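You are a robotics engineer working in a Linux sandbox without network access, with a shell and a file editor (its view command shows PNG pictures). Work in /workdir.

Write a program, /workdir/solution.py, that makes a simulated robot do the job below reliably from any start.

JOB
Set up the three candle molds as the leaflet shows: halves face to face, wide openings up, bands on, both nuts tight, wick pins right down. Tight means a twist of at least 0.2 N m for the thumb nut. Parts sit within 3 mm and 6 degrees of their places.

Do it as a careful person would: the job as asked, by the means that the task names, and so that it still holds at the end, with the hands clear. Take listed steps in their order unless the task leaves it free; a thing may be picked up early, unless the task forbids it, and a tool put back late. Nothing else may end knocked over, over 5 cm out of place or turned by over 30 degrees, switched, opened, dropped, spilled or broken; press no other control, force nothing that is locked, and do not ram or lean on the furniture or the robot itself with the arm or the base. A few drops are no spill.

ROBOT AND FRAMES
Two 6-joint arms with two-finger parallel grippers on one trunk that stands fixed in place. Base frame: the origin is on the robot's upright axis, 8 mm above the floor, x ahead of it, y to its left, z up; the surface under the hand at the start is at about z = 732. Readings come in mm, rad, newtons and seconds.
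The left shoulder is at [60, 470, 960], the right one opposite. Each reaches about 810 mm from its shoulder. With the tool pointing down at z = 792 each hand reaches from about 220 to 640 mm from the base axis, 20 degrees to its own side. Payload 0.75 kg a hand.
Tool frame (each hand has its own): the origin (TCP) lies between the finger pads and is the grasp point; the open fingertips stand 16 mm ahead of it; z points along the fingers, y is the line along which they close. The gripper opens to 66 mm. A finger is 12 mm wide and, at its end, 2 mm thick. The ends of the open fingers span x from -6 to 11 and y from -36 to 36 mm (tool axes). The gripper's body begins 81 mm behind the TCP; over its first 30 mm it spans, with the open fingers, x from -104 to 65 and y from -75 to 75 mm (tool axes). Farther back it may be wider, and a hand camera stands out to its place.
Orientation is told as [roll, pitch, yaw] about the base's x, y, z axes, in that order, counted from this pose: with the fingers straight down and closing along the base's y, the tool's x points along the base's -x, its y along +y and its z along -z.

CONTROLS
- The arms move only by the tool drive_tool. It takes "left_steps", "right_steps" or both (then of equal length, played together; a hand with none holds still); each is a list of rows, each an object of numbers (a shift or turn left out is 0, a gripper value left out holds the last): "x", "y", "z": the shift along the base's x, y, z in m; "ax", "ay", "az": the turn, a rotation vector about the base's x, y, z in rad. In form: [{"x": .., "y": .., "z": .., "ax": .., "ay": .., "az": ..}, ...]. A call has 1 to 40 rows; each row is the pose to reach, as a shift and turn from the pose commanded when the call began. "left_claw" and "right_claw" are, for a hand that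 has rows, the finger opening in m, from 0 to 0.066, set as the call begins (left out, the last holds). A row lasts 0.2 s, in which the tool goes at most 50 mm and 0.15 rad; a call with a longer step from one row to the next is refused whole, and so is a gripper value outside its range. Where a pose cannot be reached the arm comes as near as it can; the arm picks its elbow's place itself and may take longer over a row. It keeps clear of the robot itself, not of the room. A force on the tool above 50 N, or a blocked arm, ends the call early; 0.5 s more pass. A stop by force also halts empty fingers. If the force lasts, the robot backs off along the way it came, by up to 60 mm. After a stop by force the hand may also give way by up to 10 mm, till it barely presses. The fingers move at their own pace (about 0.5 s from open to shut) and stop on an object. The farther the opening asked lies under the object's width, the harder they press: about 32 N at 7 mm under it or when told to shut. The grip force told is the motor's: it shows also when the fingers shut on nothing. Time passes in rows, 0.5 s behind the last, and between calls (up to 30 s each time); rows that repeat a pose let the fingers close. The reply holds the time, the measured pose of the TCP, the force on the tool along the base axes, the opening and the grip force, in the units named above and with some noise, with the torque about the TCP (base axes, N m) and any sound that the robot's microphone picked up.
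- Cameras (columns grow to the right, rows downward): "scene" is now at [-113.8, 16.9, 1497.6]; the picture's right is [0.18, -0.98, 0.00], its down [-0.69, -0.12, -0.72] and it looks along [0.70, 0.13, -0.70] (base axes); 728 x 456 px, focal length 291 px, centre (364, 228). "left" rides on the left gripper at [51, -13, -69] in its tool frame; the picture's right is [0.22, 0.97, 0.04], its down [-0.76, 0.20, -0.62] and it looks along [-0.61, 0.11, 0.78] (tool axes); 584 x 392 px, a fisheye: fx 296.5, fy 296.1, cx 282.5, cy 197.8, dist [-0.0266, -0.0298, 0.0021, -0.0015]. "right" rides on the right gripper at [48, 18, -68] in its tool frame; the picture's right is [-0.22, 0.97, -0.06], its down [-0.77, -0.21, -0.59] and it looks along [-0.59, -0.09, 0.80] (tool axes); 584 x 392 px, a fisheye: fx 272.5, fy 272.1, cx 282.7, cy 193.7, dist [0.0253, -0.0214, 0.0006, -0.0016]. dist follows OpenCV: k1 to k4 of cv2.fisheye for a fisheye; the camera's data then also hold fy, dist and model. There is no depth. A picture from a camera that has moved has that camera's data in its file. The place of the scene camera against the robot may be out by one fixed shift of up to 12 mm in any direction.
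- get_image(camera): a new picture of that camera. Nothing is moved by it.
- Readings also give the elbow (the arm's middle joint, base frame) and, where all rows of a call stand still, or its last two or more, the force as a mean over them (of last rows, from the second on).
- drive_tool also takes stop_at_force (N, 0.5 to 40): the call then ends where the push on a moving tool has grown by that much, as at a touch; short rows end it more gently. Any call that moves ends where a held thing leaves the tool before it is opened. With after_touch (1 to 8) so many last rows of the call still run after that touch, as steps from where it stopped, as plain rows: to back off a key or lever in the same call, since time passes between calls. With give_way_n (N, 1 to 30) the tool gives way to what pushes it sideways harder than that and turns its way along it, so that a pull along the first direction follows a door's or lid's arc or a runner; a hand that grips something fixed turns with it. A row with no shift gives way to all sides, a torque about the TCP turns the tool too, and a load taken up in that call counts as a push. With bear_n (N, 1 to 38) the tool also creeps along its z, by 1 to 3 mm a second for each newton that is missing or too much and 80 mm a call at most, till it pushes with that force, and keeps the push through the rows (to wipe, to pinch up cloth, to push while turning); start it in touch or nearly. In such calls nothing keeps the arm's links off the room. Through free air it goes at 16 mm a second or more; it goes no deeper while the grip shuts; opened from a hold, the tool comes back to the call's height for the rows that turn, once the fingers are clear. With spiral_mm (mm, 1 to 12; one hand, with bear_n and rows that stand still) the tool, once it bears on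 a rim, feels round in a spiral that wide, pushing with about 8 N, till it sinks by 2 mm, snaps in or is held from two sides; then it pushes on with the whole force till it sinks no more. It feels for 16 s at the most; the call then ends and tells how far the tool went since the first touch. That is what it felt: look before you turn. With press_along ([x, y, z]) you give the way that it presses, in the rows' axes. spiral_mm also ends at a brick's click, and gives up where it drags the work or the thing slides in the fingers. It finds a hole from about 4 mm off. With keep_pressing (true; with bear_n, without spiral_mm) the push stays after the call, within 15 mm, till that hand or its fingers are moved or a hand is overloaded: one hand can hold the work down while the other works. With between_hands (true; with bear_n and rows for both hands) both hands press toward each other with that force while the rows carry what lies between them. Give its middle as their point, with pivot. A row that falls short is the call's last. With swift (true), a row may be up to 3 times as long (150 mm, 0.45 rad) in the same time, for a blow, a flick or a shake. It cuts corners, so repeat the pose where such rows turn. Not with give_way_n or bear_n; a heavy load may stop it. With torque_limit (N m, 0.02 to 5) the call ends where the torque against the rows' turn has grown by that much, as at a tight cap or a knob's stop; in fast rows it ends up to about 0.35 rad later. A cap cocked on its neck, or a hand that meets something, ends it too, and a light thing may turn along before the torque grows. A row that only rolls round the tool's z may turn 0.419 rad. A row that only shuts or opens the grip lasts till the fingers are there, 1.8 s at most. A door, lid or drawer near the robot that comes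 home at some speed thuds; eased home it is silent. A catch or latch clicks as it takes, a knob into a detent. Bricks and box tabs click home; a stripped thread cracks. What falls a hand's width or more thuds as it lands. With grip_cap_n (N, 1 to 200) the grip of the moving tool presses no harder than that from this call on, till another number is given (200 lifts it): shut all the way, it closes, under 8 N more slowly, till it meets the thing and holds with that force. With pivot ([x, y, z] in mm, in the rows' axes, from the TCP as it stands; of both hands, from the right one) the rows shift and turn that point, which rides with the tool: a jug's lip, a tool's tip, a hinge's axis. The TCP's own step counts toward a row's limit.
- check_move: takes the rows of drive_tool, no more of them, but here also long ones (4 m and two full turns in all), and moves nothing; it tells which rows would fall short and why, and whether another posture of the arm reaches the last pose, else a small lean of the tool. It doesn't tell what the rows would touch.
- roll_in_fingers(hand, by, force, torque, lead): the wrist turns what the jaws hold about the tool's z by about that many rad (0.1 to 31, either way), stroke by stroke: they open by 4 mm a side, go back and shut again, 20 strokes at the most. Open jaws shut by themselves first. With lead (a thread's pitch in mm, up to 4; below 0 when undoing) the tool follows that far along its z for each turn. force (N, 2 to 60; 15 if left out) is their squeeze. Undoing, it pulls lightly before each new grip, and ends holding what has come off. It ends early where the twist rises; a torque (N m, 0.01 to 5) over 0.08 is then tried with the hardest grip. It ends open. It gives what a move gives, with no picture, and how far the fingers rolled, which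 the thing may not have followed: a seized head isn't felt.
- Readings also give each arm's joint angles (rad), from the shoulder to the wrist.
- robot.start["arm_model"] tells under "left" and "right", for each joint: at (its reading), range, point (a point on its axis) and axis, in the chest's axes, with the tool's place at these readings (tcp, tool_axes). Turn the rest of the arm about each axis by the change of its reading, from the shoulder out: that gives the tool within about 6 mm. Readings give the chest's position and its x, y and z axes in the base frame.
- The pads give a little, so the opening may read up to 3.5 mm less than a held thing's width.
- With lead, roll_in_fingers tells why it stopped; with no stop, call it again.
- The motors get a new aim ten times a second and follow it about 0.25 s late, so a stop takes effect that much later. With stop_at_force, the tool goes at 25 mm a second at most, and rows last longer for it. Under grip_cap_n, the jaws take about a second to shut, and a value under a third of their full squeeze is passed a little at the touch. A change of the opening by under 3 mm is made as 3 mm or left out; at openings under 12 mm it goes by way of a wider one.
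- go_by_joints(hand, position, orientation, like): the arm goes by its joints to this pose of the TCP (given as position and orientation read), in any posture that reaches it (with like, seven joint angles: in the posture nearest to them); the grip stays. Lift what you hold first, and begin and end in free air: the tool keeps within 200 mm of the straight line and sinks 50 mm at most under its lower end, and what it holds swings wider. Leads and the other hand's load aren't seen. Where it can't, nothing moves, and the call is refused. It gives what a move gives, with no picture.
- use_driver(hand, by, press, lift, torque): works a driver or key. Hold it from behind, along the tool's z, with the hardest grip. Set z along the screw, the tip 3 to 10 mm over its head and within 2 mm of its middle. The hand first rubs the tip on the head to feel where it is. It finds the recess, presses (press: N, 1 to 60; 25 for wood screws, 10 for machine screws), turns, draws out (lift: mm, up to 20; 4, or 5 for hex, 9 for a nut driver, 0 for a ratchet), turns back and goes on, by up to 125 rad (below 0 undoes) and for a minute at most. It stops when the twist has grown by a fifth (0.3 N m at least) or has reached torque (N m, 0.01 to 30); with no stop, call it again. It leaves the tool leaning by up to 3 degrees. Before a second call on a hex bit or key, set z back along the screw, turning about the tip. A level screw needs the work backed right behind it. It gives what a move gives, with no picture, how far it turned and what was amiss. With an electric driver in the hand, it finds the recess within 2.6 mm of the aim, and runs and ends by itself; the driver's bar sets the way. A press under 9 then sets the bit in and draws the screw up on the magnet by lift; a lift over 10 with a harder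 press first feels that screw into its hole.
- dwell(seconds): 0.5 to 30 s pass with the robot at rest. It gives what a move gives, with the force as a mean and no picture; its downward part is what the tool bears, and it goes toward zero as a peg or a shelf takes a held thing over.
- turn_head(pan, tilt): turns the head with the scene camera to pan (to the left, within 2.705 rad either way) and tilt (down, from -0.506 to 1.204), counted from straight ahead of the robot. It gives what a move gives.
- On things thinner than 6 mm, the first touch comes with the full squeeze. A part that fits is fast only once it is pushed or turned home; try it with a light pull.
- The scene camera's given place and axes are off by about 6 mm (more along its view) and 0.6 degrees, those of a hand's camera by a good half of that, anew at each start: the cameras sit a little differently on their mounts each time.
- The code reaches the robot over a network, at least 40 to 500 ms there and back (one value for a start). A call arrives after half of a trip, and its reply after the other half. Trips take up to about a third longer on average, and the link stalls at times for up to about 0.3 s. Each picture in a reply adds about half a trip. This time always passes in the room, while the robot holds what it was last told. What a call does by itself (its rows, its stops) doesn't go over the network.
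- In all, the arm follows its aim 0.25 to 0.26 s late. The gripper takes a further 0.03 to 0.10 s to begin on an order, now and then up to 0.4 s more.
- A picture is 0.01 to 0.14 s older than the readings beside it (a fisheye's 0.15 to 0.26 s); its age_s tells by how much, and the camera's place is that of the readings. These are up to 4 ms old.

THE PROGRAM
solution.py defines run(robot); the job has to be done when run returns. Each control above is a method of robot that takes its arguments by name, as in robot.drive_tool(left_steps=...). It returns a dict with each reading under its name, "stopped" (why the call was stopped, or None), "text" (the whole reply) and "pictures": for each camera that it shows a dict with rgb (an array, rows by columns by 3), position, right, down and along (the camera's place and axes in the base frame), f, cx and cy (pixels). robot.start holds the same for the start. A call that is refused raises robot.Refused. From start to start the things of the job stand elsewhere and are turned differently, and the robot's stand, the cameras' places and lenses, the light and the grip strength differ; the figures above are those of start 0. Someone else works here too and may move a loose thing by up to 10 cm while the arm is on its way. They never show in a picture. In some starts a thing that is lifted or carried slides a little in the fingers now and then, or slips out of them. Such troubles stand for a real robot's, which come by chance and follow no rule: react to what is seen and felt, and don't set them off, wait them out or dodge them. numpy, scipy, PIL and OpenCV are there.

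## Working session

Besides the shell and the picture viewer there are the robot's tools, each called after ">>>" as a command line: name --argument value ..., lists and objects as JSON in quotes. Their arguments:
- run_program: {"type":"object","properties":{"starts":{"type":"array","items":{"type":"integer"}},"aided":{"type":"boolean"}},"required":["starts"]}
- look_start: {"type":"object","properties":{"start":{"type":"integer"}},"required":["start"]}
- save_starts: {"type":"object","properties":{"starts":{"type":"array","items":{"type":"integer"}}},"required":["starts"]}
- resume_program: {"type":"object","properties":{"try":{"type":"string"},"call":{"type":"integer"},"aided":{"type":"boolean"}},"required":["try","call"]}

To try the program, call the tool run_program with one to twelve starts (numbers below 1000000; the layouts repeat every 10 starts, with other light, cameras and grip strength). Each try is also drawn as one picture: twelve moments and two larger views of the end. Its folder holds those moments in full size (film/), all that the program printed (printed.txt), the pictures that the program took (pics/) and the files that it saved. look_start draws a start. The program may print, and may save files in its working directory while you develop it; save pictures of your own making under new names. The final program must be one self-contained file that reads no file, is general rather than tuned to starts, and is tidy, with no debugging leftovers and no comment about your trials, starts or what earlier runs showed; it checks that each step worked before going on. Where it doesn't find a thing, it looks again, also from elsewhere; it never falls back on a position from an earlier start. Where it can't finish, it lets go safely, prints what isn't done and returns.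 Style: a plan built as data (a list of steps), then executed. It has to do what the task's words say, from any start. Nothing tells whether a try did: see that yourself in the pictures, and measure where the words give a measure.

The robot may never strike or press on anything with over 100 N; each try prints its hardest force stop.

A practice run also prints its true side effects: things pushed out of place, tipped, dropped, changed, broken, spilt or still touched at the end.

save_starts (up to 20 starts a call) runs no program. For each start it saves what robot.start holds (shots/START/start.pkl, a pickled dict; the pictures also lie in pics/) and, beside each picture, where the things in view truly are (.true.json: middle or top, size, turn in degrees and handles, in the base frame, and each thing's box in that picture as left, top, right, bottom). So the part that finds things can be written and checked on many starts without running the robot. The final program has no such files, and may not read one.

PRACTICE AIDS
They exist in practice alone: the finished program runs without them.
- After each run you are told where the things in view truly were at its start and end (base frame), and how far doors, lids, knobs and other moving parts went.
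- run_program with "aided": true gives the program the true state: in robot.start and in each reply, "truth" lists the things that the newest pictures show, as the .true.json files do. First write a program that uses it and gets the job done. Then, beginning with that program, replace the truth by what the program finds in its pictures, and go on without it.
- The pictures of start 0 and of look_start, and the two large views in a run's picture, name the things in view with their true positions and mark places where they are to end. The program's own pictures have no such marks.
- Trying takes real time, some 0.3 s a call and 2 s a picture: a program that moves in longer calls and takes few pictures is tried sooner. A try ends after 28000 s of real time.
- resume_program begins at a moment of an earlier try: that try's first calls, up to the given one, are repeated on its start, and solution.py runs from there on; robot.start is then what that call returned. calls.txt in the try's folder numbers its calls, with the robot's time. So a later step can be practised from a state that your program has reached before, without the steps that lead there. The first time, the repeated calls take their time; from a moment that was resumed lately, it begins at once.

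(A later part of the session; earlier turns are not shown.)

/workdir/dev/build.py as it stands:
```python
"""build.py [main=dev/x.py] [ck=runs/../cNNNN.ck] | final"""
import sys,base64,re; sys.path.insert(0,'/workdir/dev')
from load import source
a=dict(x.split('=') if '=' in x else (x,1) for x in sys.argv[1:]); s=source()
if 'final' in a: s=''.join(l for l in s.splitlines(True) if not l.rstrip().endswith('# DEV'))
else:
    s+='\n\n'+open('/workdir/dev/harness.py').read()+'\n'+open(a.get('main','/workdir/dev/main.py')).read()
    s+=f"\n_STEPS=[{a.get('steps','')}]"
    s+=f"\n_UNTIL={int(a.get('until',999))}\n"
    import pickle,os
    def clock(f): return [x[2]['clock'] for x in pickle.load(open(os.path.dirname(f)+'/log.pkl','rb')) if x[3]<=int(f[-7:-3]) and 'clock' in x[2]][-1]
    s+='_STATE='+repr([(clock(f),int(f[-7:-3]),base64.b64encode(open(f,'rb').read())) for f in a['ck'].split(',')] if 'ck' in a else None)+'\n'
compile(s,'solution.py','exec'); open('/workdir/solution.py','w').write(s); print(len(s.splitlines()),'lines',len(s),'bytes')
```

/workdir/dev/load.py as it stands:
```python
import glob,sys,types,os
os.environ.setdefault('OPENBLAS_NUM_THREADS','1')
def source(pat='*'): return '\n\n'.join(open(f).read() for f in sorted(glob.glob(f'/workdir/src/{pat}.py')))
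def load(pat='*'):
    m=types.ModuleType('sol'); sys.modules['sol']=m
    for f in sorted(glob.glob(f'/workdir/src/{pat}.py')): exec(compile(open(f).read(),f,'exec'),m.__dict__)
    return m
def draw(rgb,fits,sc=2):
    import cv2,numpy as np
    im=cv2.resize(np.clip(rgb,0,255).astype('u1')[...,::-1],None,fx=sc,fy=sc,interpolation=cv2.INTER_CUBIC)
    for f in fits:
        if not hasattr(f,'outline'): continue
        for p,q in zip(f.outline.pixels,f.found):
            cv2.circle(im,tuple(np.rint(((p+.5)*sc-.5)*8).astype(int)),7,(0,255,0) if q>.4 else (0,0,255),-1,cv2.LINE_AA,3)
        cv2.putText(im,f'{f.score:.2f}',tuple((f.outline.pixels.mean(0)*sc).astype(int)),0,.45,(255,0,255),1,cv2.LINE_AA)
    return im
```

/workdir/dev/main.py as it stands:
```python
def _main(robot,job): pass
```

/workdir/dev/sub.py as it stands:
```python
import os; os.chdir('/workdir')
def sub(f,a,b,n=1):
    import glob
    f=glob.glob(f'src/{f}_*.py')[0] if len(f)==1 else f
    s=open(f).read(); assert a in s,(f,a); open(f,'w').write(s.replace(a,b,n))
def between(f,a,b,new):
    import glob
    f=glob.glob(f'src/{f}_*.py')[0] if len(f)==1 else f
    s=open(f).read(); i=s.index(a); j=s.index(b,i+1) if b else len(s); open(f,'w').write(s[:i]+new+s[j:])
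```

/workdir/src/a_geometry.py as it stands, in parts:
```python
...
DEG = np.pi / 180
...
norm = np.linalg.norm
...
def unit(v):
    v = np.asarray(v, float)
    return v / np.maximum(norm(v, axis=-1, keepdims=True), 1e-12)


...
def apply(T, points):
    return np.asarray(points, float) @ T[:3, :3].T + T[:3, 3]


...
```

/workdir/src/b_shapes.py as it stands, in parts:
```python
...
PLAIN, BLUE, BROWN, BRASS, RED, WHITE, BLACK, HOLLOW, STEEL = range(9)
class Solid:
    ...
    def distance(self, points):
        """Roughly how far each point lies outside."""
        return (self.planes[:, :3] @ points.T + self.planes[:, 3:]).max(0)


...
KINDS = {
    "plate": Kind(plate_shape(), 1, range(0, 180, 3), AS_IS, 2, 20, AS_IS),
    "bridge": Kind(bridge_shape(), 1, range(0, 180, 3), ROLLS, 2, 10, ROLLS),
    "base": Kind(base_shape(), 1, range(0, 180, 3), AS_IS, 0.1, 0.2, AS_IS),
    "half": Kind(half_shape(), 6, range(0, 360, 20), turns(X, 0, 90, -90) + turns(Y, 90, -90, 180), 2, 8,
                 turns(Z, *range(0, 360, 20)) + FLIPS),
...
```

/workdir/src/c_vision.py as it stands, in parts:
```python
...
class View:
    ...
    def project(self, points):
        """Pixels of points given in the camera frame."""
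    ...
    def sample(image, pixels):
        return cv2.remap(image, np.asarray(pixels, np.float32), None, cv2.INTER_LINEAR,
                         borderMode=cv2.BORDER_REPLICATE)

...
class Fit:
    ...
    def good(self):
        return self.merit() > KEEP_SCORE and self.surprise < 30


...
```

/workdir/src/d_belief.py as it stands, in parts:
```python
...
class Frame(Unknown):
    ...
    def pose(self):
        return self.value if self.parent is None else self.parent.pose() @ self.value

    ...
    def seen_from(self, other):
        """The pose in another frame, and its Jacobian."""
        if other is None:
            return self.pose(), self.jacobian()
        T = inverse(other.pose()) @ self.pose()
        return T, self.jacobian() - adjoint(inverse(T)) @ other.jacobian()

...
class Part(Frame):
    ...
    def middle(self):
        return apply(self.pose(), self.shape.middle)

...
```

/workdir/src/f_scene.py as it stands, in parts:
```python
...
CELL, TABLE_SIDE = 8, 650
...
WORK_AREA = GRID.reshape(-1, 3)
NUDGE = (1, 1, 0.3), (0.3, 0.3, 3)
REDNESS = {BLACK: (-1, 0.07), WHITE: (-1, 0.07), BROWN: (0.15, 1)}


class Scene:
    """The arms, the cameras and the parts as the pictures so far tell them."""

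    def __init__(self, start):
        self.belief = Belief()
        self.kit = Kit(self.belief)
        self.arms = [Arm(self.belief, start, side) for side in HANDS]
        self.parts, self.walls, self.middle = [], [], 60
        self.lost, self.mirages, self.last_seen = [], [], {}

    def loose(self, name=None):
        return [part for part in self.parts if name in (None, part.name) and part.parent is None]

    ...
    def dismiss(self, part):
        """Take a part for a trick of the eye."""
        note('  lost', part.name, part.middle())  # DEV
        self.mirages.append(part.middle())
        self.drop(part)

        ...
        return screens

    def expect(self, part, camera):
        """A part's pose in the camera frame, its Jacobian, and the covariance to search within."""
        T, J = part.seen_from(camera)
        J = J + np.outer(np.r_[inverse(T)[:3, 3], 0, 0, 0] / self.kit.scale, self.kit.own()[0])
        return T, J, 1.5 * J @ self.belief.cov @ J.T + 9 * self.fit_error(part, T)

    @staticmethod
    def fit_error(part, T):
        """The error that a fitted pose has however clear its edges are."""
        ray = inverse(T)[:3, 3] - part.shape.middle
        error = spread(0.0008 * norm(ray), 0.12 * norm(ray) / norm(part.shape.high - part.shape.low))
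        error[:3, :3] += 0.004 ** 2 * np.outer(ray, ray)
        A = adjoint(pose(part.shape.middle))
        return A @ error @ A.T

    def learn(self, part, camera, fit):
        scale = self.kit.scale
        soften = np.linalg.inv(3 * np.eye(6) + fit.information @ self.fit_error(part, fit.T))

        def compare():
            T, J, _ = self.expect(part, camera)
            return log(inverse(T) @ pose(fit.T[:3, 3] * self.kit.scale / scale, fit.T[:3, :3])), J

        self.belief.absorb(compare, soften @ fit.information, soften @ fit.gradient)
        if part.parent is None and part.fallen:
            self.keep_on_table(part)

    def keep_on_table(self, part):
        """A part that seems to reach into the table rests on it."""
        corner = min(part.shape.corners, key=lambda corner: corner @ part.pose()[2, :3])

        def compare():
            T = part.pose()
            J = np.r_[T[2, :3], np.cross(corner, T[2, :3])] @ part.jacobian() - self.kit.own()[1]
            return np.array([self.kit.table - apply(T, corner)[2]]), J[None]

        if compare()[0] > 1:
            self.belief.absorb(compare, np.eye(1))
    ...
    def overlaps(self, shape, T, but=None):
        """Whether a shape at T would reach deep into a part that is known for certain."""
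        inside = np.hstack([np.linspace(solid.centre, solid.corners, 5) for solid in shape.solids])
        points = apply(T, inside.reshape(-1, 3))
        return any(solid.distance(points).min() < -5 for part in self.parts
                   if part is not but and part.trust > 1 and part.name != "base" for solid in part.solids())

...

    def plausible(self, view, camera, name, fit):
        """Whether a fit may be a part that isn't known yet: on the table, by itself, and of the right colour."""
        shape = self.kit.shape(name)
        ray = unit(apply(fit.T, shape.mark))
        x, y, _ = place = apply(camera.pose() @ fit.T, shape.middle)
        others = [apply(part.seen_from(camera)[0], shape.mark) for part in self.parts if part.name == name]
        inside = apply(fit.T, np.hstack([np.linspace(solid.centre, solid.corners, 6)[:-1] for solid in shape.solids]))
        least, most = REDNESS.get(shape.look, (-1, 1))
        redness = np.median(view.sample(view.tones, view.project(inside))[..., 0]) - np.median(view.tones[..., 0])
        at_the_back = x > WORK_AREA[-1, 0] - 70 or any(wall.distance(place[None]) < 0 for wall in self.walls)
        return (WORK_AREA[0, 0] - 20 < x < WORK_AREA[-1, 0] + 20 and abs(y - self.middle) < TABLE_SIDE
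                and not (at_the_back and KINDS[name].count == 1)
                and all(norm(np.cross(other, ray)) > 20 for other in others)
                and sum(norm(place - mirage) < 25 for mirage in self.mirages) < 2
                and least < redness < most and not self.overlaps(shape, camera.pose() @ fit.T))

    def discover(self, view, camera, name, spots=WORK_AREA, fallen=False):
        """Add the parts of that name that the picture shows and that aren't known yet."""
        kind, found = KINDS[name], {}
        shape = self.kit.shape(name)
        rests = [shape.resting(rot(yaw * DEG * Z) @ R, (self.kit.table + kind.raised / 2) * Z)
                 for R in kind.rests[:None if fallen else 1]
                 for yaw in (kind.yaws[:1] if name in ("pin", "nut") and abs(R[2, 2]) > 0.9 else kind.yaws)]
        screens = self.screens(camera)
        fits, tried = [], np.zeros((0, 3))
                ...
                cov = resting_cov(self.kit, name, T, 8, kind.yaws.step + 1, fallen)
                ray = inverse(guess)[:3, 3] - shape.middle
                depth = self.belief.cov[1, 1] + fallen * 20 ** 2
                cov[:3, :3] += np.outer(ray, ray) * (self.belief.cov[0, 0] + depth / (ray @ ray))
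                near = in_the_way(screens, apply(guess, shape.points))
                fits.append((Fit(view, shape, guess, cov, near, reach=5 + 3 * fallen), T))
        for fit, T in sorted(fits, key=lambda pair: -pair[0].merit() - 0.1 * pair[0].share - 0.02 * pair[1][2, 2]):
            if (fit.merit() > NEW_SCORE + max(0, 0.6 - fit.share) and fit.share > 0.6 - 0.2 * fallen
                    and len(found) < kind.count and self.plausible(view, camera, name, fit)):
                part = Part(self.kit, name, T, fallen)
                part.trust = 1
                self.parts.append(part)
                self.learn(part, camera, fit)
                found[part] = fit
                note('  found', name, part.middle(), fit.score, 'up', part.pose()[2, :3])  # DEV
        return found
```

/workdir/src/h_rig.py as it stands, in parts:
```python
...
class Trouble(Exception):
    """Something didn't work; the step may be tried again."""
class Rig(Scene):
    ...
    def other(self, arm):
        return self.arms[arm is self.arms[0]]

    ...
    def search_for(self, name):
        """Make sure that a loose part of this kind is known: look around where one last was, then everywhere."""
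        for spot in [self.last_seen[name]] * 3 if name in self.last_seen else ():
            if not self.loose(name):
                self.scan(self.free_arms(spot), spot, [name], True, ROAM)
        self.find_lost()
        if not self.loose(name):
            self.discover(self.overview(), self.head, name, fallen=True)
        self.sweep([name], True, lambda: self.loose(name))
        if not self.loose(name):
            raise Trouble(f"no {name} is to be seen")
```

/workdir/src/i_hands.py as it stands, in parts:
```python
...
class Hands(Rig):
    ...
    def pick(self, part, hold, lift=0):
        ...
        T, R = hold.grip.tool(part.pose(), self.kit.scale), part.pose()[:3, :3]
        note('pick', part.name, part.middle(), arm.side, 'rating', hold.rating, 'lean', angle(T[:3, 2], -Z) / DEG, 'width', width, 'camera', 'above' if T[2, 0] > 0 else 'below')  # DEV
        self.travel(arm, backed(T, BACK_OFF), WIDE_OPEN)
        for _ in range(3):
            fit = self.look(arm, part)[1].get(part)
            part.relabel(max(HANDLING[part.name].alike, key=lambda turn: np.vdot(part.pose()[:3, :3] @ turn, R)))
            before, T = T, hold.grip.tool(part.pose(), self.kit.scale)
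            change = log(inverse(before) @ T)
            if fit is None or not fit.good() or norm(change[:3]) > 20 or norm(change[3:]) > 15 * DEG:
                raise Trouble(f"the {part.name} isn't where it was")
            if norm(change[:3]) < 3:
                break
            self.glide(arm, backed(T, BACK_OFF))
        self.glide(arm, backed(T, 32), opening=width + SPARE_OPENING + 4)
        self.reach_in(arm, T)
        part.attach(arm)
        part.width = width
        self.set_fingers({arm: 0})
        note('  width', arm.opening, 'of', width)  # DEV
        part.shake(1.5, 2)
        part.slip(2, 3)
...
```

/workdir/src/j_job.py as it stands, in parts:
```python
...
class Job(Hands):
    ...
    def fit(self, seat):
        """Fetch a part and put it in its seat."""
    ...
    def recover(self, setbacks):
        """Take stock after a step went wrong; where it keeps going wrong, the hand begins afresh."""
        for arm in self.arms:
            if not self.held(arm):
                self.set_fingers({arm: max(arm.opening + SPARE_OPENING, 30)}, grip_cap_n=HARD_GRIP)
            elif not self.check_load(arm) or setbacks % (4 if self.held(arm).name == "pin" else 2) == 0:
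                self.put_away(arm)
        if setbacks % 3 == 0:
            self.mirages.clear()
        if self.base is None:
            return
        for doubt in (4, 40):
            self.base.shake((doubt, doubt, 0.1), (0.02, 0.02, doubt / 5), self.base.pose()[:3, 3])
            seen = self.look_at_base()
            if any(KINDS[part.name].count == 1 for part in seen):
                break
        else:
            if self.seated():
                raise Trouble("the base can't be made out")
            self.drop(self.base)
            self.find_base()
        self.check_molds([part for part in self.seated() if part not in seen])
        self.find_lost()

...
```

```bash
cd /workdir && python3 - <<'E'
import sys; sys.path.insert(0,'dev')
from sub import sub,between
sub('f','BROWN: (0.15, 1)}','BROWN: (0.18, 1)}')
sub('f','self.lost, self.mirages, self.last_seen = [], [], {}','self.lost, self.last_seen, self.mirages = [], {}, {name: [] for name in KINDS}')
sub('f','self.mirages.append(part.middle())','self.mirages[part.name].append(part.middle())')
between('f','    def plausible(','    def discover(','''    @staticmethod
    def looks_right(view, shape, T):
        """Whether a shape at T in the camera frame has its colour; a band seen edge-on might be any brown oblong."""
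        inside = apply(T, np.hstack([np.linspace(solid.centre, solid.corners, 6)[:-1] for solid in shape.solids]))
        redness = view.sample(view.tones, view.project(inside))[..., 0] - np.median(view.tones[..., 0])
        if shape.look == BROWN:
            return np.percentile(redness, 80) > 0.18 and abs(unit(apply(T, shape.middle)) @ T[:3, 2]) > 0.2
        return shape.look not in (BLACK, WHITE) or np.median(redness) < 0.07

    def plausible(self, camera, name, fit):
        """Whether a fit may be a part that isn't known yet: on the table, by itself, and not among mirages."""
        shape = self.kit.shape(name)
        ray = unit(apply(fit.T, shape.mark))
        x, y, _ = place = apply(camera.pose() @ fit.T, shape.middle)
        others = [apply(part.seen_from(camera)[0], shape.mark) for part in self.parts if part.name == name]
        mirages = np.array([norm((place - mirage)[:2]) for mirage in self.mirages[name]])
        at_the_back = x > WORK_AREA[-1, 0] - 70 or any(wall.distance(place[None]) < 0 for wall in self.walls)
        return (WORK_AREA[0, 0] - 20 < x < WORK_AREA[-1, 0] + 20 and abs(y - self.middle) < TABLE_SIDE
                and not (at_the_back and KINDS[name].count == 1)
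                and all(norm(np.cross(other, ray)) > 20 for other in others)
                and (mirages < 25).sum() < 2 and (mirages < 130).sum() < 4
                and not self.overlaps(shape, camera.pose() @ fit.T))

''')
sub('f','''                    and len(found) < kind.count and self.plausible(view, camera, name, fit)):''',
 '''                    and len(found) < kind.count and self.looks_right(view, shape, fit.T)
                    and self.plausible(camera, name, fit)):''')
between('f','REDNESS = ','\n\n\nclass Scene','')
sub('f','(0.3, 0.3, 3)\n\n\n\nclass','(0.3, 0.3, 3)\n\n\nclass')
sub('j','''        if setbacks % 3 == 0:
            self.mirages.clear()
''','')
sub('h','''        if not self.loose(name):
            raise Trouble(f"no {name} is to be seen")''','''        if not self.loose(name):
            self.mirages[name].clear()
            raise Trouble(f"no {name} is to be seen")''')
sub('i','''            if fit is None or not fit.good() or norm(change[:3]) > 20 or norm(change[3:]) > 15 * DEG:
                raise''','''            if fit is None or not fit.good() or norm(change[:3]) > 20 or norm(change[3:]) > 15 * DEG:
                part.misses += 1
                if part.misses > 1 and not giver:
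                    self.dismiss(part)
                raise''')
E
grep -n "mirages" src/*; sed -n '/^class Part/,/def /p' src/d_belief.py; grep -n "self.trust\|self.width\|self.lead" src/d_belief.py; sed -n 5,14p src/f_scene.py
```

```text
src/f_scene.py:19:        self.lost, self.last_seen, self.mirages = [], {}, {name: [] for name in KINDS}
src/f_scene.py:48:        self.mirages[part.name].append(part.middle())
src/f_scene.py:196:        """Whether a fit may be a part that isn't known yet: on the table, by itself, and not among mirages."""
src/f_scene.py:201:        mirages = np.array([norm((place - mirage)[:2]) for mirage in self.mirages[name]])
src/f_scene.py:206:                and (mirages < 25).sum() < 2 and (mirages < 130).sum() < 4
src/h_rig.py:240:            self.mirages[name].clear()
class Part(Frame):
    """One part; trust rises with each close picture that shows it where it is thought to be, and falls otherwise.

    lead is by how much the way it is thought to be turned has fitted better than any other.
    """

    trust, lead, fallen, seat, width = 0, 0.0, False, None, None

    def __init__(self, kit, name, T, fallen=False):
CELL, TABLE_SIDE = 8, 650
GRID = np.stack(np.meshgrid(np.arange(200, 830, CELL), np.arange(-720, 860, CELL), 0.0, indexing="ij"), -1)[:, :, 0]
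WORK_AREA = GRID.reshape(-1, 3)
NUDGE = (1, 1, 0.3), (0.3, 0.3, 3)


class Scene:
    """The arms, the cameras and the parts as the pictures so far tell them."""

    def __init__(self, start):
```

```bash
cd /workdir && python3 - <<'E'
import sys; sys.path.insert(0,'dev')
from sub import sub,between
sub('d','''    lead is by how much the way it is thought to be turned has fitted better than any other.
''','''    lead is by how much the way it is thought to be turned has fitted better than any other,
    and misses how often it wasn't there when a hand came to take it.
''')
sub('d','trust, lead, fallen, seat, width = 0, 0.0, False, None, None','trust, misses, lead, fallen, seat, width = 0, 0, 0.0, False, None, None')
E
python3 dev/build.py; rm -rf runs/00* runs/01*_* runs/02[0-7]*; du -sh runs
```

```text
2746 lines 137591 bytes
8.8G	runs
```

>>> run_program --starts '[82,84,85,87,89,91]' --aided true

```text
start 82: the program ran to its end; ended at 2161 s after 1028 calls; force stops 0; side effects: none; picture: runs/041_start82/film.png
truly, at the start (base frame, mm): mold base middle [549.0, -9.0, 814.0], turned -86.0 degrees; mold half middle [262.0, 206.0, 784.0], turned 0.0 degrees; mold half middle [416.0, 225.0, 784.0], turned 128.0 degrees; mold half middle [429.0, 415.0, 784.0], turned -92.0 degrees; mold half middle [719.0, 194.0, 784.0], turned 141.0 degrees; mold half middle [709.0, 273.0, 784.0], turned -76.0 degrees; mold half middle [281.0, 93.0, 784.0], turned -101.0 degrees; mold band middle [523.0, -273.0, 754.0], turned 32.0 degrees; wick pin middle [595.0, -290.0, 817.0], turned -88.0 degrees; mold band middle [526.0, -359.0, 754.0], turned 78.0 degrees; wick pin middle [597.0, -352.0, 817.0], turned -88.0 degrees; mold band middle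 [496.0, -447.0, 754.0], turned 122.0 degrees; wick pin middle [598.0, -413.0, 817.0], turned -88.0 degrees; pouring plate middle [456.0, 26.0, 764.0], turned 105.0 degrees; pin bridge middle [364.0, -127.0, 757.0], turned -100.0 degrees; thumb nut middle [477.0, -305.0, 754.0], turned 95.0 degrees
truly, at the end (base frame, mm): mold base middle [263.0, 15.0, 814.0], turned -90.0 degrees; mold half middle [275.0, -72.0, 793.0], turned -90.0 degrees; mold half middle [275.0, 15.0, 793.0], turned -90.0 degrees; mold half middle [251.0, 102.0, 793.0], turned 90.0 degrees; mold half middle [253.0, -72.0, 793.0], turned 90.0 degrees; mold half middle [252.0, 14.0, 793.0], turned 90.0 degrees; mold half middle [274.0, 102.0, 793.0], turned -90.0 degrees; mold band middle [264.0, -71.0, 821.0], turned -90.0 degrees; wick pin middle [264.0, -71.0, 819.0], turned 152.0 degrees; mold band middle [263.0, 15.0, 821.0], turned 91.0 degrees; wick pin middle [263.0, 103.0, 819.0], turned 71.0 degrees; mold band middle [263.0, 101.0, 821.0], turned 90.0 degrees; wick pin middle [263.0, 15.0, 819.0], turned 140.0 degrees; pouring plate middle [264.0, 15.0, 843.0], turned -90.0 degrees; pin bridge middle [263.0, 15.0, 860.0], turned 90.0 degrees; thumb nut middle [262.0, 152.0, 880.0], turned 21.0 degrees
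The molds are set up.

start 84: the program ran to its end; ended at 2400 s after 1072 calls; force stops 0; side effects: none; picture: runs/041_start84/film.png
truly, at the start (base frame, mm): mold base middle [533.0, 200.0, 810.0], turned -84.0 degrees; mold half middle [330.0, 487.0, 781.0], turned -77.0 degrees; mold half middle [635.0, 492.0, 781.0], turned -51.0 degrees; mold half middle [432.0, 429.0, 789.0], turned -100.0 degrees; mold half middle [308.0, 334.0, 781.0], turned -77.0 degrees; mold half middle [663.0, 615.0, 781.0], turned -116.0 degrees; mold half middle [591.0, 268.0, 781.0], turned 100.0 degrees; mold band middle [556.0, -18.0, 751.0], turned -133.0 degrees; wick pin middle [607.0, -23.0, 813.0], turned -86.0 degrees; mold band middle [532.0, -82.0, 751.0], turned 164.0 degrees; wick pin middle [611.0, -83.0, 813.0], turned -86.0 degrees; mold band middle [612.0, -276.0, 743.0], turned 31.0 degrees; wick pin middle [615.0, -143.0, 813.0], turned -86.0 degrees; pouring plate middle [417.0, 182.0, 761.0], turned -105.0 degrees; pin bridge middle [296.0, 60.0, 749.0], turned -71.0 degrees; thumb nut middle [409.0, -32.0, 743.0], turned -7.0 degrees
truly, at the end (base frame, mm): mold base middle [262.0, 14.0, 810.0], turned -89.0 degrees; mold half middle [249.0, 98.0, 789.0], turned 91.0 degrees; mold half middle [252.0, -70.0, 789.0], turned 91.0 degrees; mold half middle [274.0, -70.0, 789.0], turned -89.0 degrees; mold half middle [273.0, 14.0, 789.0], turned -89.0 degrees; mold half middle [251.0, 14.0, 789.0], turned 91.0 degrees; mold half middle [272.0, 98.0, 789.0], turned -89.0 degrees; mold band middle [264.0, -70.0, 817.0], turned -89.0 degrees; wick pin middle [262.0, -70.0, 815.0], turned -110.0 degrees; mold band middle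 [262.0, 14.0, 817.0], turned -89.0 degrees; wick pin middle [261.0, 98.0, 815.0], turned -23.0 degrees; mold band middle [260.0, 98.0, 817.0], turned 90.0 degrees; wick pin middle [263.0, 14.0, 815.0], turned -70.0 degrees; pouring plate middle [262.0, 14.0, 837.0], turned -89.0 degrees; pin bridge middle [262.0, 14.0, 854.0], turned 91.0 degrees; thumb nut middle [264.0, -120.0, 874.0], turned 174.0 degrees
The molds are set up.

start 85: the program ran to its end; ended at 2195 s after 1003 calls; force stops 0; side effects: none; picture: runs/041_start85/film.png
truly, at the start (base frame, mm): mold base middle [546.0, 67.0, 805.0], turned -93.0 degrees; mold half middle [325.0, 392.0, 778.0], turned -158.0 degrees; mold half middle [449.0, 591.0, 778.0], turned -2.0 degrees; mold half middle [359.0, 243.0, 778.0], turned -175.0 degrees; mold half middle [566.0, 446.0, 785.0], turned -61.0 degrees; mold half middle [639.0, 79.0, 778.0], turned -146.0 degrees; mold half middle [433.0, 278.0, 778.0], turned 176.0 degrees; mold band middle [538.0, -162.0, 749.0], turned 104.0 degrees; wick pin middle [590.0, -187.0, 807.0], turned -94.0 degrees; mold band middle [534.0, -257.0, 749.0], turned 76.0 degrees; wick pin middle [585.0, -243.0, 807.0], turned -94.0 degrees; mold band middle [577.0, -358.0, 747.0], turned 112.0 degrees; wick pin middle [581.0, -299.0, 807.0], turned -94.0 degrees; pouring plate middle [462.0, 56.0, 761.0], turned -91.0 degrees; pin bridge middle [317.0, 20.0, 748.0], turned -85.0 degrees; thumb nut middle [427.0, -181.0, 742.0], turned -109.0 degrees
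truly, at the end (base frame, mm): mold base middle [254.0, 19.0, 805.0], turned -114.0 degrees; mold half middle [244.0, 23.0, 785.0], turned 66.0 degrees; mold half middle [231.0, -58.0, 785.0], turned -114.0 degrees; mold half middle [276.0, 96.0, 785.0], turned 66.0 degrees; mold half middle [263.0, 14.0, 785.0], turned -114.0 degrees; mold half middle [212.0, -50.0, 785.0], turned 66.0 degrees; mold half middle [295.0, 87.0, 785.0], turned -114.0 degrees; mold band middle [221.0, -54.0, 811.0], turned 66.0 degrees; wick pin middle [590.0, -187.0, 807.0], turned -94.0 degrees; mold band middle [253.0, 19.0, 811.0], turned -113.0 degrees; wick pin middle [585.0, -243.0, 807.0], turned -94.0 degrees; mold band middle [286.0, 92.0, 811.0], turned 67.0 degrees; wick pin middle [581.0, -299.0, 807.0], turned -94.0 degrees; pouring plate middle [254.0, 18.0, 831.0], turned -114.0 degrees; pin bridge middle [254.0, 18.0, 847.0], turned 66.0 degrees; thumb nut middle [305.0, 134.0, 865.0], turned -9.0 degrees
Not done: tighten the left nut; tighten the right nut; check that the left nut is still tight; push the left w

start 87: the program ran to its end; ended at 2150 s after 661 calls; force stops 0; side effects: none; picture: runs/041_start87/film.png
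truly, at the start (base frame, mm): mold base middle [592.0, 153.0, 827.0], turned -101.0 degrees; mold half middle [703.0, 459.0, 796.0], turned 76.0 degrees; mold half middle [341.0, 423.0, 796.0], turned -3.0 degrees; mold half middle [295.0, 128.0, 796.0], turned -135.0 degrees; mold half middle [634.0, 543.0, 804.0], turned -94.0 degrees; mold half middle [780.0, 437.0, 796.0], turned 80.0 degrees; mold half middle [432.0, 398.0, 796.0], turned 142.0 degrees; mold band middle [532.0, -97.0, 763.0], turned 43.0 degrees; wick pin middle [612.0, -89.0, 830.0], turned -75.0 degrees; mold band middle [558.0, -170.0, 763.0], turned 94.0 degrees; wick pin middle [628.0, -151.0, 830.0], turned -75.0 degrees; mold band middle [525.0, -319.0, 760.0], turned 20.0 degrees; wick pin middle [645.0, -213.0, 830.0], turned -75.0 degrees; pouring plate middle [472.0, 160.0, 773.0], turned 92.0 degrees; pin bridge middle [400.0, 128.0, 768.0], turned 100.0 degrees; thumb nut middle [484.0, -149.0, 763.0], turned 142.0 degrees
truly, at the end (base frame, mm): mold base middle [274.0, 17.0, 832.0], turned -91.0 degrees; mold half middle [446.0, 610.0, 796.0], turned 8.0 degrees; mold half middle [341.0, 423.0, 796.0], turned -3.0 degrees; mold half middle [351.0, -310.0, 796.0], turned -129.0 degrees; mold half middle [634.0, 543.0, 804.0], turned -94.0 degrees; mold half middle [780.0, 437.0, 796.0], turned 80.0 degrees; mold half middle [299.0, 635.0, 796.0], turned -179.0 degrees; mold band middle [532.0, -97.0, 763.0], turned 43.0 degrees; wick pin middle [612.0, -89.0, 830.0], turned -75.0 degrees; mold band middle [558.0, -170.0, 763.0], turned 94.0 degrees; wick pin middle [628.0, -151.0, 830.0], turned -75.0 degrees; mold band middle [525.0, -319.0, 760.0], turned 20.0 degrees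; wick pin middle [645.0, -213.0, 830.0], turned -75.0 degrees; pouring plate middle [472.0, 160.0, 773.0], turned 92.0 degrees; pin bridge middle [400.0, 128.0, 768.0], turned 100.0 degrees; thumb nut middle [484.0, -149.0, 763.0], turned 142.0 degrees
Not done: bring the base within reach; stand the left rear half in the base; stand the middle rear half in the

start 89: the program ran to its end; ended at 2353 s after 1034 calls; force stops 0; side effects: none; picture: runs/041_start89/film.png
truly, at the start (base frame, mm): mold base middle [578.0, 53.0, 816.0], turned -91.0 degrees; mold half middle [791.0, 422.0, 788.0], turned -16.0 degrees; mold half middle [365.0, 325.0, 788.0], turned 56.0 degrees; mold half middle [438.0, 277.0, 788.0], turned -133.0 degrees; mold half middle [776.0, 251.0, 788.0], turned -57.0 degrees; mold half middle [669.0, 67.0, 788.0], turned 64.0 degrees; mold half middle [325.0, 171.0, 788.0], turned -139.0 degrees; mold band middle [476.0, -219.0, 758.0], turned -62.0 degrees; wick pin middle [585.0, -227.0, 819.0], turned -81.0 degrees; mold band middle [534.0, -296.0, 758.0], turned -167.0 degrees; wick pin middle [594.0, -286.0, 819.0], turned -81.0 degrees; mold band middle [533.0, -414.0, 756.0], turned 126.0 degrees; wick pin middle [603.0, -345.0, 819.0], turned -81.0 degrees; pouring plate middle [482.0, 22.0, 768.0], turned -86.0 degrees; pin bridge middle [392.0, 42.0, 763.0], turned 98.0 degrees; thumb nut middle [311.0, -101.0, 750.0], turned 0.0 degrees
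truly, at the end (base frame, mm): mold base middle [250.0, 12.0, 816.0], turned -90.0 degrees; mold half middle [239.0, 96.0, 795.0], turned 90.0 degrees; mold half middle [261.0, -72.0, 795.0], turned -90.0 degrees; mold half middle [261.0, 12.0, 795.0], turned -90.0 degrees; mold half middle [239.0, -72.0, 795.0], turned 90.0 degrees; mold half middle [239.0, 12.0, 795.0], turned 90.0 degrees; mold half middle [261.0, 96.0, 795.0], turned -90.0 degrees; mold band middle [250.0, 96.0, 823.0], turned -90.0 degrees; wick pin middle [251.0, 97.0, 821.0], turned 64.0 degrees; mold band middle [250.0, -73.0, 823.0], turned 90.0 degrees; wick pin middle [251.0, 13.0, 821.0], turned 78.0 degrees; mold band middle [250.0, 13.0, 823.0], turned -90.0 degrees; wick pin middle [249.0, -73.0, 821.0], turned -11.0 degrees; pouring plate middle [250.0, 11.0, 844.0], turned -90.0 degrees; pin bridge middle [250.0, 12.0, 861.0], turned -90.0 degrees; thumb nut middle [250.0, 145.0, 880.0], turned -143.0 degrees
The molds are set up.

start 91: the program ran to its end; ended at 2423 s after 980 calls; force stops 0; side effects: none; picture: runs/041_start91/film.png
truly, at the start (base frame, mm): mold base middle [636.0, 99.0, 805.0], turned -91.0 degrees; mold half middle [696.0, 346.0, 775.0], turned 50.0 degrees; mold half middle [421.0, 347.0, 775.0], turned -164.0 degrees; mold half middle [440.0, 438.0, 775.0], turned 122.0 degrees; mold half middle [604.0, 500.0, 783.0], turned -88.0 degrees; mold half middle [471.0, 579.0, 775.0], turned 158.0 degrees; mold half middle [722.0, 480.0, 775.0], turned 131.0 degrees; mold band middle [504.0, -142.0, 745.0], turned -165.0 degrees; wick pin middle [604.0, -153.0, 807.0], turned -85.0 degrees; mold band middle [547.0, -227.0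, 745.0], turned 73.0 degrees; wick pin middle [610.0, -213.0, 807.0], turned -85.0 degrees; mold band middle [571.0, -333.0, 744.0], turned -164.0 degrees; wick pin middle [615.0, -273.0, 807.0], turned -85.0 degrees; pouring plate middle [479.0, 130.0, 755.0], turned 70.0 degrees; pin bridge middle [420.0, 158.0, 750.0], turned 63.0 degrees; thumb nut middle [406.0, -108.0, 737.0], turned -180.0 degrees
truly, at the end (base frame, mm): mold base middle [265.0, 14.0, 805.0], turned -90.0 degrees; mold half middle [253.0, 15.0, 783.0], turned 89.0 degrees; mold half middle [276.0, 14.0, 783.0], turned -91.0 degrees; mold half middle [277.0, 100.0, 783.0], turned -90.0 degrees; mold half middle [275.0, -72.0, 783.0], turned -90.0 degrees; mold half middle [255.0, 100.0, 783.0], turned 90.0 degrees; mold half middle [253.0, -71.0, 783.0], turned 90.0 degrees; mold band middle [264.0, 14.0, 811.0], turned -90.0 degrees; wick pin middle [265.0, -71.0, 809.0], turned -61.0 degrees; mold band middle [265.0, -72.0, 811.0], turned -91.0 degrees; wick pin middle [266.0, 99.0, 809.0], turned 23.0 degrees; mold band middle [266.0, 99.0, 811.0], turned -90.0 degrees; wick pin middle [265.0, 12.0, 809.0], turned 47.0 degrees; pouring plate middle [265.0, 13.0, 833.0], turned 89.0 degrees; pin bridge middle [265.0, 13.0, 850.0], turned -91.0 degrees; thumb nut middle [263.0, -121.0, 870.0], turned -129.0 degrees
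The molds are set up.
```

```bash
cd /workdir && grep -n "SETBACK\|TEXT\|=====" runs/041_start85/trace.txt | tail -32 | cut -c1-150 | awk 'NR<=14'; echo; grep -n "SETBACK\|TEXT" runs/041_start87/trace.txt | cut -c1-170
```

```text
317:444 1086s ===== holding cpu 124
331:463 1126s ===== 14 run the left nut down cpu 127
418:570 1324s ===== 15 set the right nut on its stud cpu 129
424:580 1342s ===== holding cpu 130
436:596 1386s ===== 16 run the right nut down cpu 132
519:698 1583s ===== 17 bring the right nut onto the bridge cpu 135
587:776 1697s ===== 18 tighten the left nut cpu 136
685:884 1843s TEXT stopped in row 2 (left hand): the held thing left the tool; the commanded pose is now the measured one
686:884 1843s SETBACK a move ended early: stopped in row 2 (left hand): the held thing left the tool; the commanded pose is now the measured one
691:899 1892s ===== 18 tighten the left nut cpu 141
694:902 1902s SETBACK the nut isn't where it was
697:909 1921s ===== 18 tighten the left nut cpu 145
700:912 1932s SETBACK the nut isn't where it was
703:919 1952s ===== 18 tighten the left nut cpu 147

49:61 158s TEXT heard: thud | stopped in row 9 (right hand): the held thing left the tool; the commanded pose is now the measured one
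50:61 158s SETBACK the nut has slipped out
102:156 460s SETBACK the half doesn't sit right
137:206 600s SETBACK the base isn't where it was
141:210 616s TEXT stopped in row 34 (left hand): the held thing left the tool; the commanded pose is now the measured one
142:210 616s SETBACK the half has slipped out
162:236 698s SETBACK the base isn't where it was
211:317 936s SETBACK the base isn't where it was
252:383 1166s SETBACK the base isn't where it was
274:418 1280s SETBACK the base isn't where it was
287:435 1334s SETBACK the base isn't where it was
316:485 1483s SETBACK the half doesn't sit right
343:526 1609s SETBACK the base isn't where it was
353:542 1671s SETBACK the base isn't where it was
362:555 1724s SETBACK the base isn't where it was
371:568 1776s SETBACK the base isn't where it was
380:581 1827s SETBACK the base isn't where it was
389:594 1882s SETBACK the base isn't where it was
398:607 1933s SETBACK the base isn't where it was
407:620 1984s SETBACK the base isn't where it was
416:633 2035s SETBACK the base isn't where it was
425:646 2086s SETBACK the base isn't where it was
434:659 2137s SETBACK the base isn't where it was
```

View /workdir/runs/041_start87/film.png

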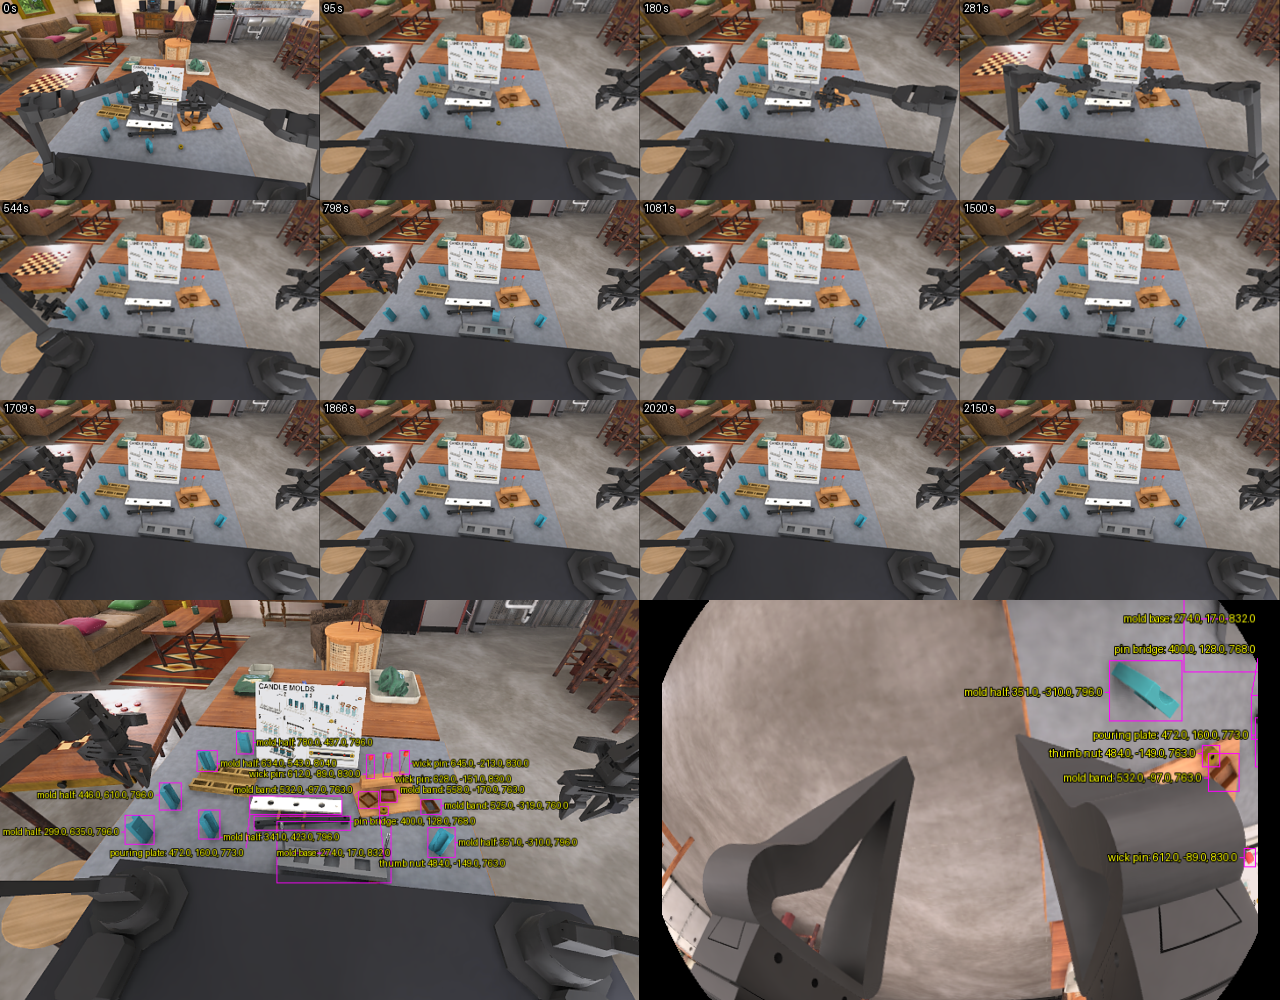

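```bash
cd /workdir && sed -n '43,80p' runs/041_start87/trace.txt | grep -v carry | cut -c1-150; sed -n '425,434p' runs/041_start87/trace.txt | cut -c1-150; echo; sed -n '587,700p' runs/041_start85/trace.txt | awk '/turned/{printf "%s/%s/%s ", $4,$6,$8; next}{print ""; print substr($0,1,170)}' | grep -v '^$'
```

```text
51 135s   turns nut 0.96 by 0 lead 0.35 up 1.00
53 141s pick nut [336.3 -61.5 754.9] right rating 1.00 lean 0.00 width 30.02 camera below
55 147s   look right base:0.98/0 *nut:0.90/1
58 153s   width 27.00 of 30.02
60 154s   look right *nut:0.94/4
60 154s put down nut [344.0 -280.0 749.5]
61 158s TEXT heard: thud | stopped in row 9 (right hand): the held thing left the tool; the commanded pose is now the measured one
61 158s SETBACK the nut has slipped out
65 170s   look left *base:0.98/0
68 183s   look right *base:0.97/1
70 187s   look right
70 187s   found nut [579.1 -157.3 764.9] 0.74 up [-0.1 0.9 0.5]
70 187s ===== 1 bring the base within reach cpu 33
70 187s scale 107.18 table 750.10 plate3[476 158] bridge3[404 126] base3[595 151] half2[435 397] half3[395 601] half3[641 541] half3[782 434] pin3[ 63
72 193s   lifting place 13.12 [21.2 -21.6 0.0 -0.0 0.0 6.3] []
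72 193s   stud grip left 8.04 ([0.69, -0.01, -0.72], 50.0)
72 193s   stud grip right 3.82 ([0.54, 0.44, -0.72], 50.0)
75 207s   look left *base:0.92/2
76 207s   look right *base:0.94/1
91 243s   look left *base:0.97/1
94 258s   look right *base:0.97/0
96 264s   tilt 18.27 top 34.18
96 264s   stud grip left 8.08 ([0.85, 0.06, -0.53], 110.0)
96 264s   stud grip right 5.92 ([0.37, 0.76, -0.53], 110.0)
99 277s   look left
100 277s   look right *base:0.88/1
102 283s   reach miss [-2.7 -3.0 -1.2] attempt 0 [-0.6 3.5 -4.7 -1.6 2.9 -2.9]
117 323s   look left *base:0.65/10
120 337s   look right *base:0.60/10
646 2086s SETBACK the base isn't where it was
651 2101s   look left *base:0.66/0
654 2114s   look right *base:0.87/10
654 2114s ===== 1 bring the base within reach cpu 239
654 2114s scale 107.34 table 749.23 plate3[476 158] bridge3[404 126] half3[629 533] half3[783 435] pin3[ 631 -154] pin3[614 -90] pin3[ 649 -216] nut3[
656 2122s   tilt 2.18 top 30
656 2122s   stud grip left 23.33 ([0.63, -0.56, -0.53], 110.0)
656 2122s   stud grip right 21.70 ([0.2, 0.96, -0.19], 110.0)
659 2137s   look left *base:0.25/8
659 2137s SETBACK the base isn't where it was

776 1697s ===== 18 tighten the left nut cpu 136
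779 1705s   look left *nut:0.81/4
779 1705s   nut 1.27 base [270.1 14.3] -93.14
0.040/0.006/0.03 0.081/0.005/0.01 0.158/0.008/0.00 0.248/0.010/0.04 0.253/0.006/0.06 0.246/0.010/0.05 0.245/0.016/0.04 0.255/0.011/0.05 0.251/0.010/0.05 0.246/0.014/0.08 0.257/0.006/0.07 0.253/0.003/0.05 0.244/0.009/0.09 0.253/0.007/0.06 0.241/0.016/0.10 0.251/0.015/0.11 0.257/0.008/0.06 0.248/0.010/0.10 0.248/0.012/0.05 0.254/0.009/0.12 0.240/0.019/0.12 0.259/0.010/0.08 0.167/0.012/0.10 
807 1742s   look left base:0.77/2 *nut:0.79/4
807 1742s   nut 0.10 base [270.5 14.5] -93.29
0.030/0.012/0.08 0.078/0.015/0.08 0.160/0.015/0.07 0.244/0.021/0.12 0.255/0.016/0.09 0.244/0.022/0.10 0.256/0.016/0.13 0.253/0.013/0.06 0.240/0.023/0.18 0.128/0.015/0.11 0.122/0.013/0.13 0.117/0.016/0.12 0.164/0.012/0.13 0.159/0.013/0.13 0.160/0.013/0.11 0.159/0.014/0.15 0.149/0.015/0.17 0.118/0.027/0.19 0.107/0.030/0.18 0.117/0.023/0.13 0.113/0.020/0.19 0.105/0.025/0.22 0.085/0.020/0.14 0.074/0.026/0.21 0.085/0.021/0.15 0.094/0.017/0.15 0.102/0.005/-0.01 0.104/0.011/0.02 0.099/0.022/0.17 0.111/0.021/0.17 0.113/0.018/0.20 0.089/0.029/0.20 0.105/0.024/0.21 0.085/0.029/0.22 0.083/0.026/0.26 0.040/0.027/0.24 0.043/0.023/0.17 0.039/0.025/0.24 0.053/0.032/0.21 0.066/0.026/0.27 0.025/0.031/0.25 0.031/0.030/0.28 0.030/0.030/0.25 0.030/0.030/0.27 0.029/0.031/0.25 0.032/0.029/0.21 0.029/0.031/0.28 0.014/0.037/0.28 
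860 1809s   look left base:0.90/0 half:0.52/4 *nut:0.74/2
860 1809s   nut -0.66 base [269.2 13.6] -94.17
0.018/0.027/0.18 0.070/0.017/0.12 0.111/-0.004/-0.09 0.105/0.011/0.03 0.223/0.028/0.17 0.138/0.020/0.15 0.136/0.014/0.10 0.109/0.035/0.24 0.076/0.020/0.13 0.058/0.021/0.09 0.044/0.037/0.24 0.054/0.043/0.35 0.084/-0.011/-0.07 0.027/-0.008/-0.08 0.030/-0.008/-0.10 0.040/-0.003/-0.06 0.054/-0.007/-0.12 0.044/-0.001/-0.03 0.042/0.007/0.02 0.038/0.019/0.15 
884 1843s TEXT stopped in row 2 (left hand): the held thing left the tool; the commanded pose is now the measured one
884 1843s SETBACK a move ended early: stopped in row 2 (left hand): the held thing left the tool; the commanded pose is now the measured one
888 1849s   look left plate:0.19/5 bridge:0.12/4 *base:0.36/6 half:0.21/0 half:0.37/2 band:0.08/5 band:0.31/47 band:0.24/20 half:0.37/2 nut:0.18/12 half:0.29/7
892 1866s   look right plate:0.16/7 bridge:0.18/1 *base:0.39/2 half:0.19/10 band:0.17/3 band:0.10/0 band:0.07/1 half:0.48/4 nut:0.14/21 half:0.18/13
896 1882s   look left plate:0.26/2 bridge:0.47/2 half:0.16/1 half:0.51/5 nut:0.06/2 band:0.07/0
899 1892s   look right *base:0.58/3 half:0.08/0 band:0.05/6
899 1892s ===== 18 tighten the left nut cpu 141
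902 1902s   look left plate:0.18/2 bridge:0.09/3 *nut:0.01/1
902 1902s   nut -1.04 base [282.2 89.7] -114.74
902 1902s SETBACK the nut isn't where it was
906 1910s   look left *base:0.56/1 half:0.54/10 half:0.08/0 band:0.02/0 half:0.05/0 nut:0.10/0
909 1921s   look right *base:0.55/3 half:0.11/0 band:0.06/6
909 1921s ===== 18 tighten the left nut cpu 145
912 1932s   look left plate:0.18/1 bridge:0.10/7 *nut:0.01/0
912 1932s   nut -1.13 base [281.3 90.2] -114.59
912 1932s SETBACK the nut isn't where it was
```

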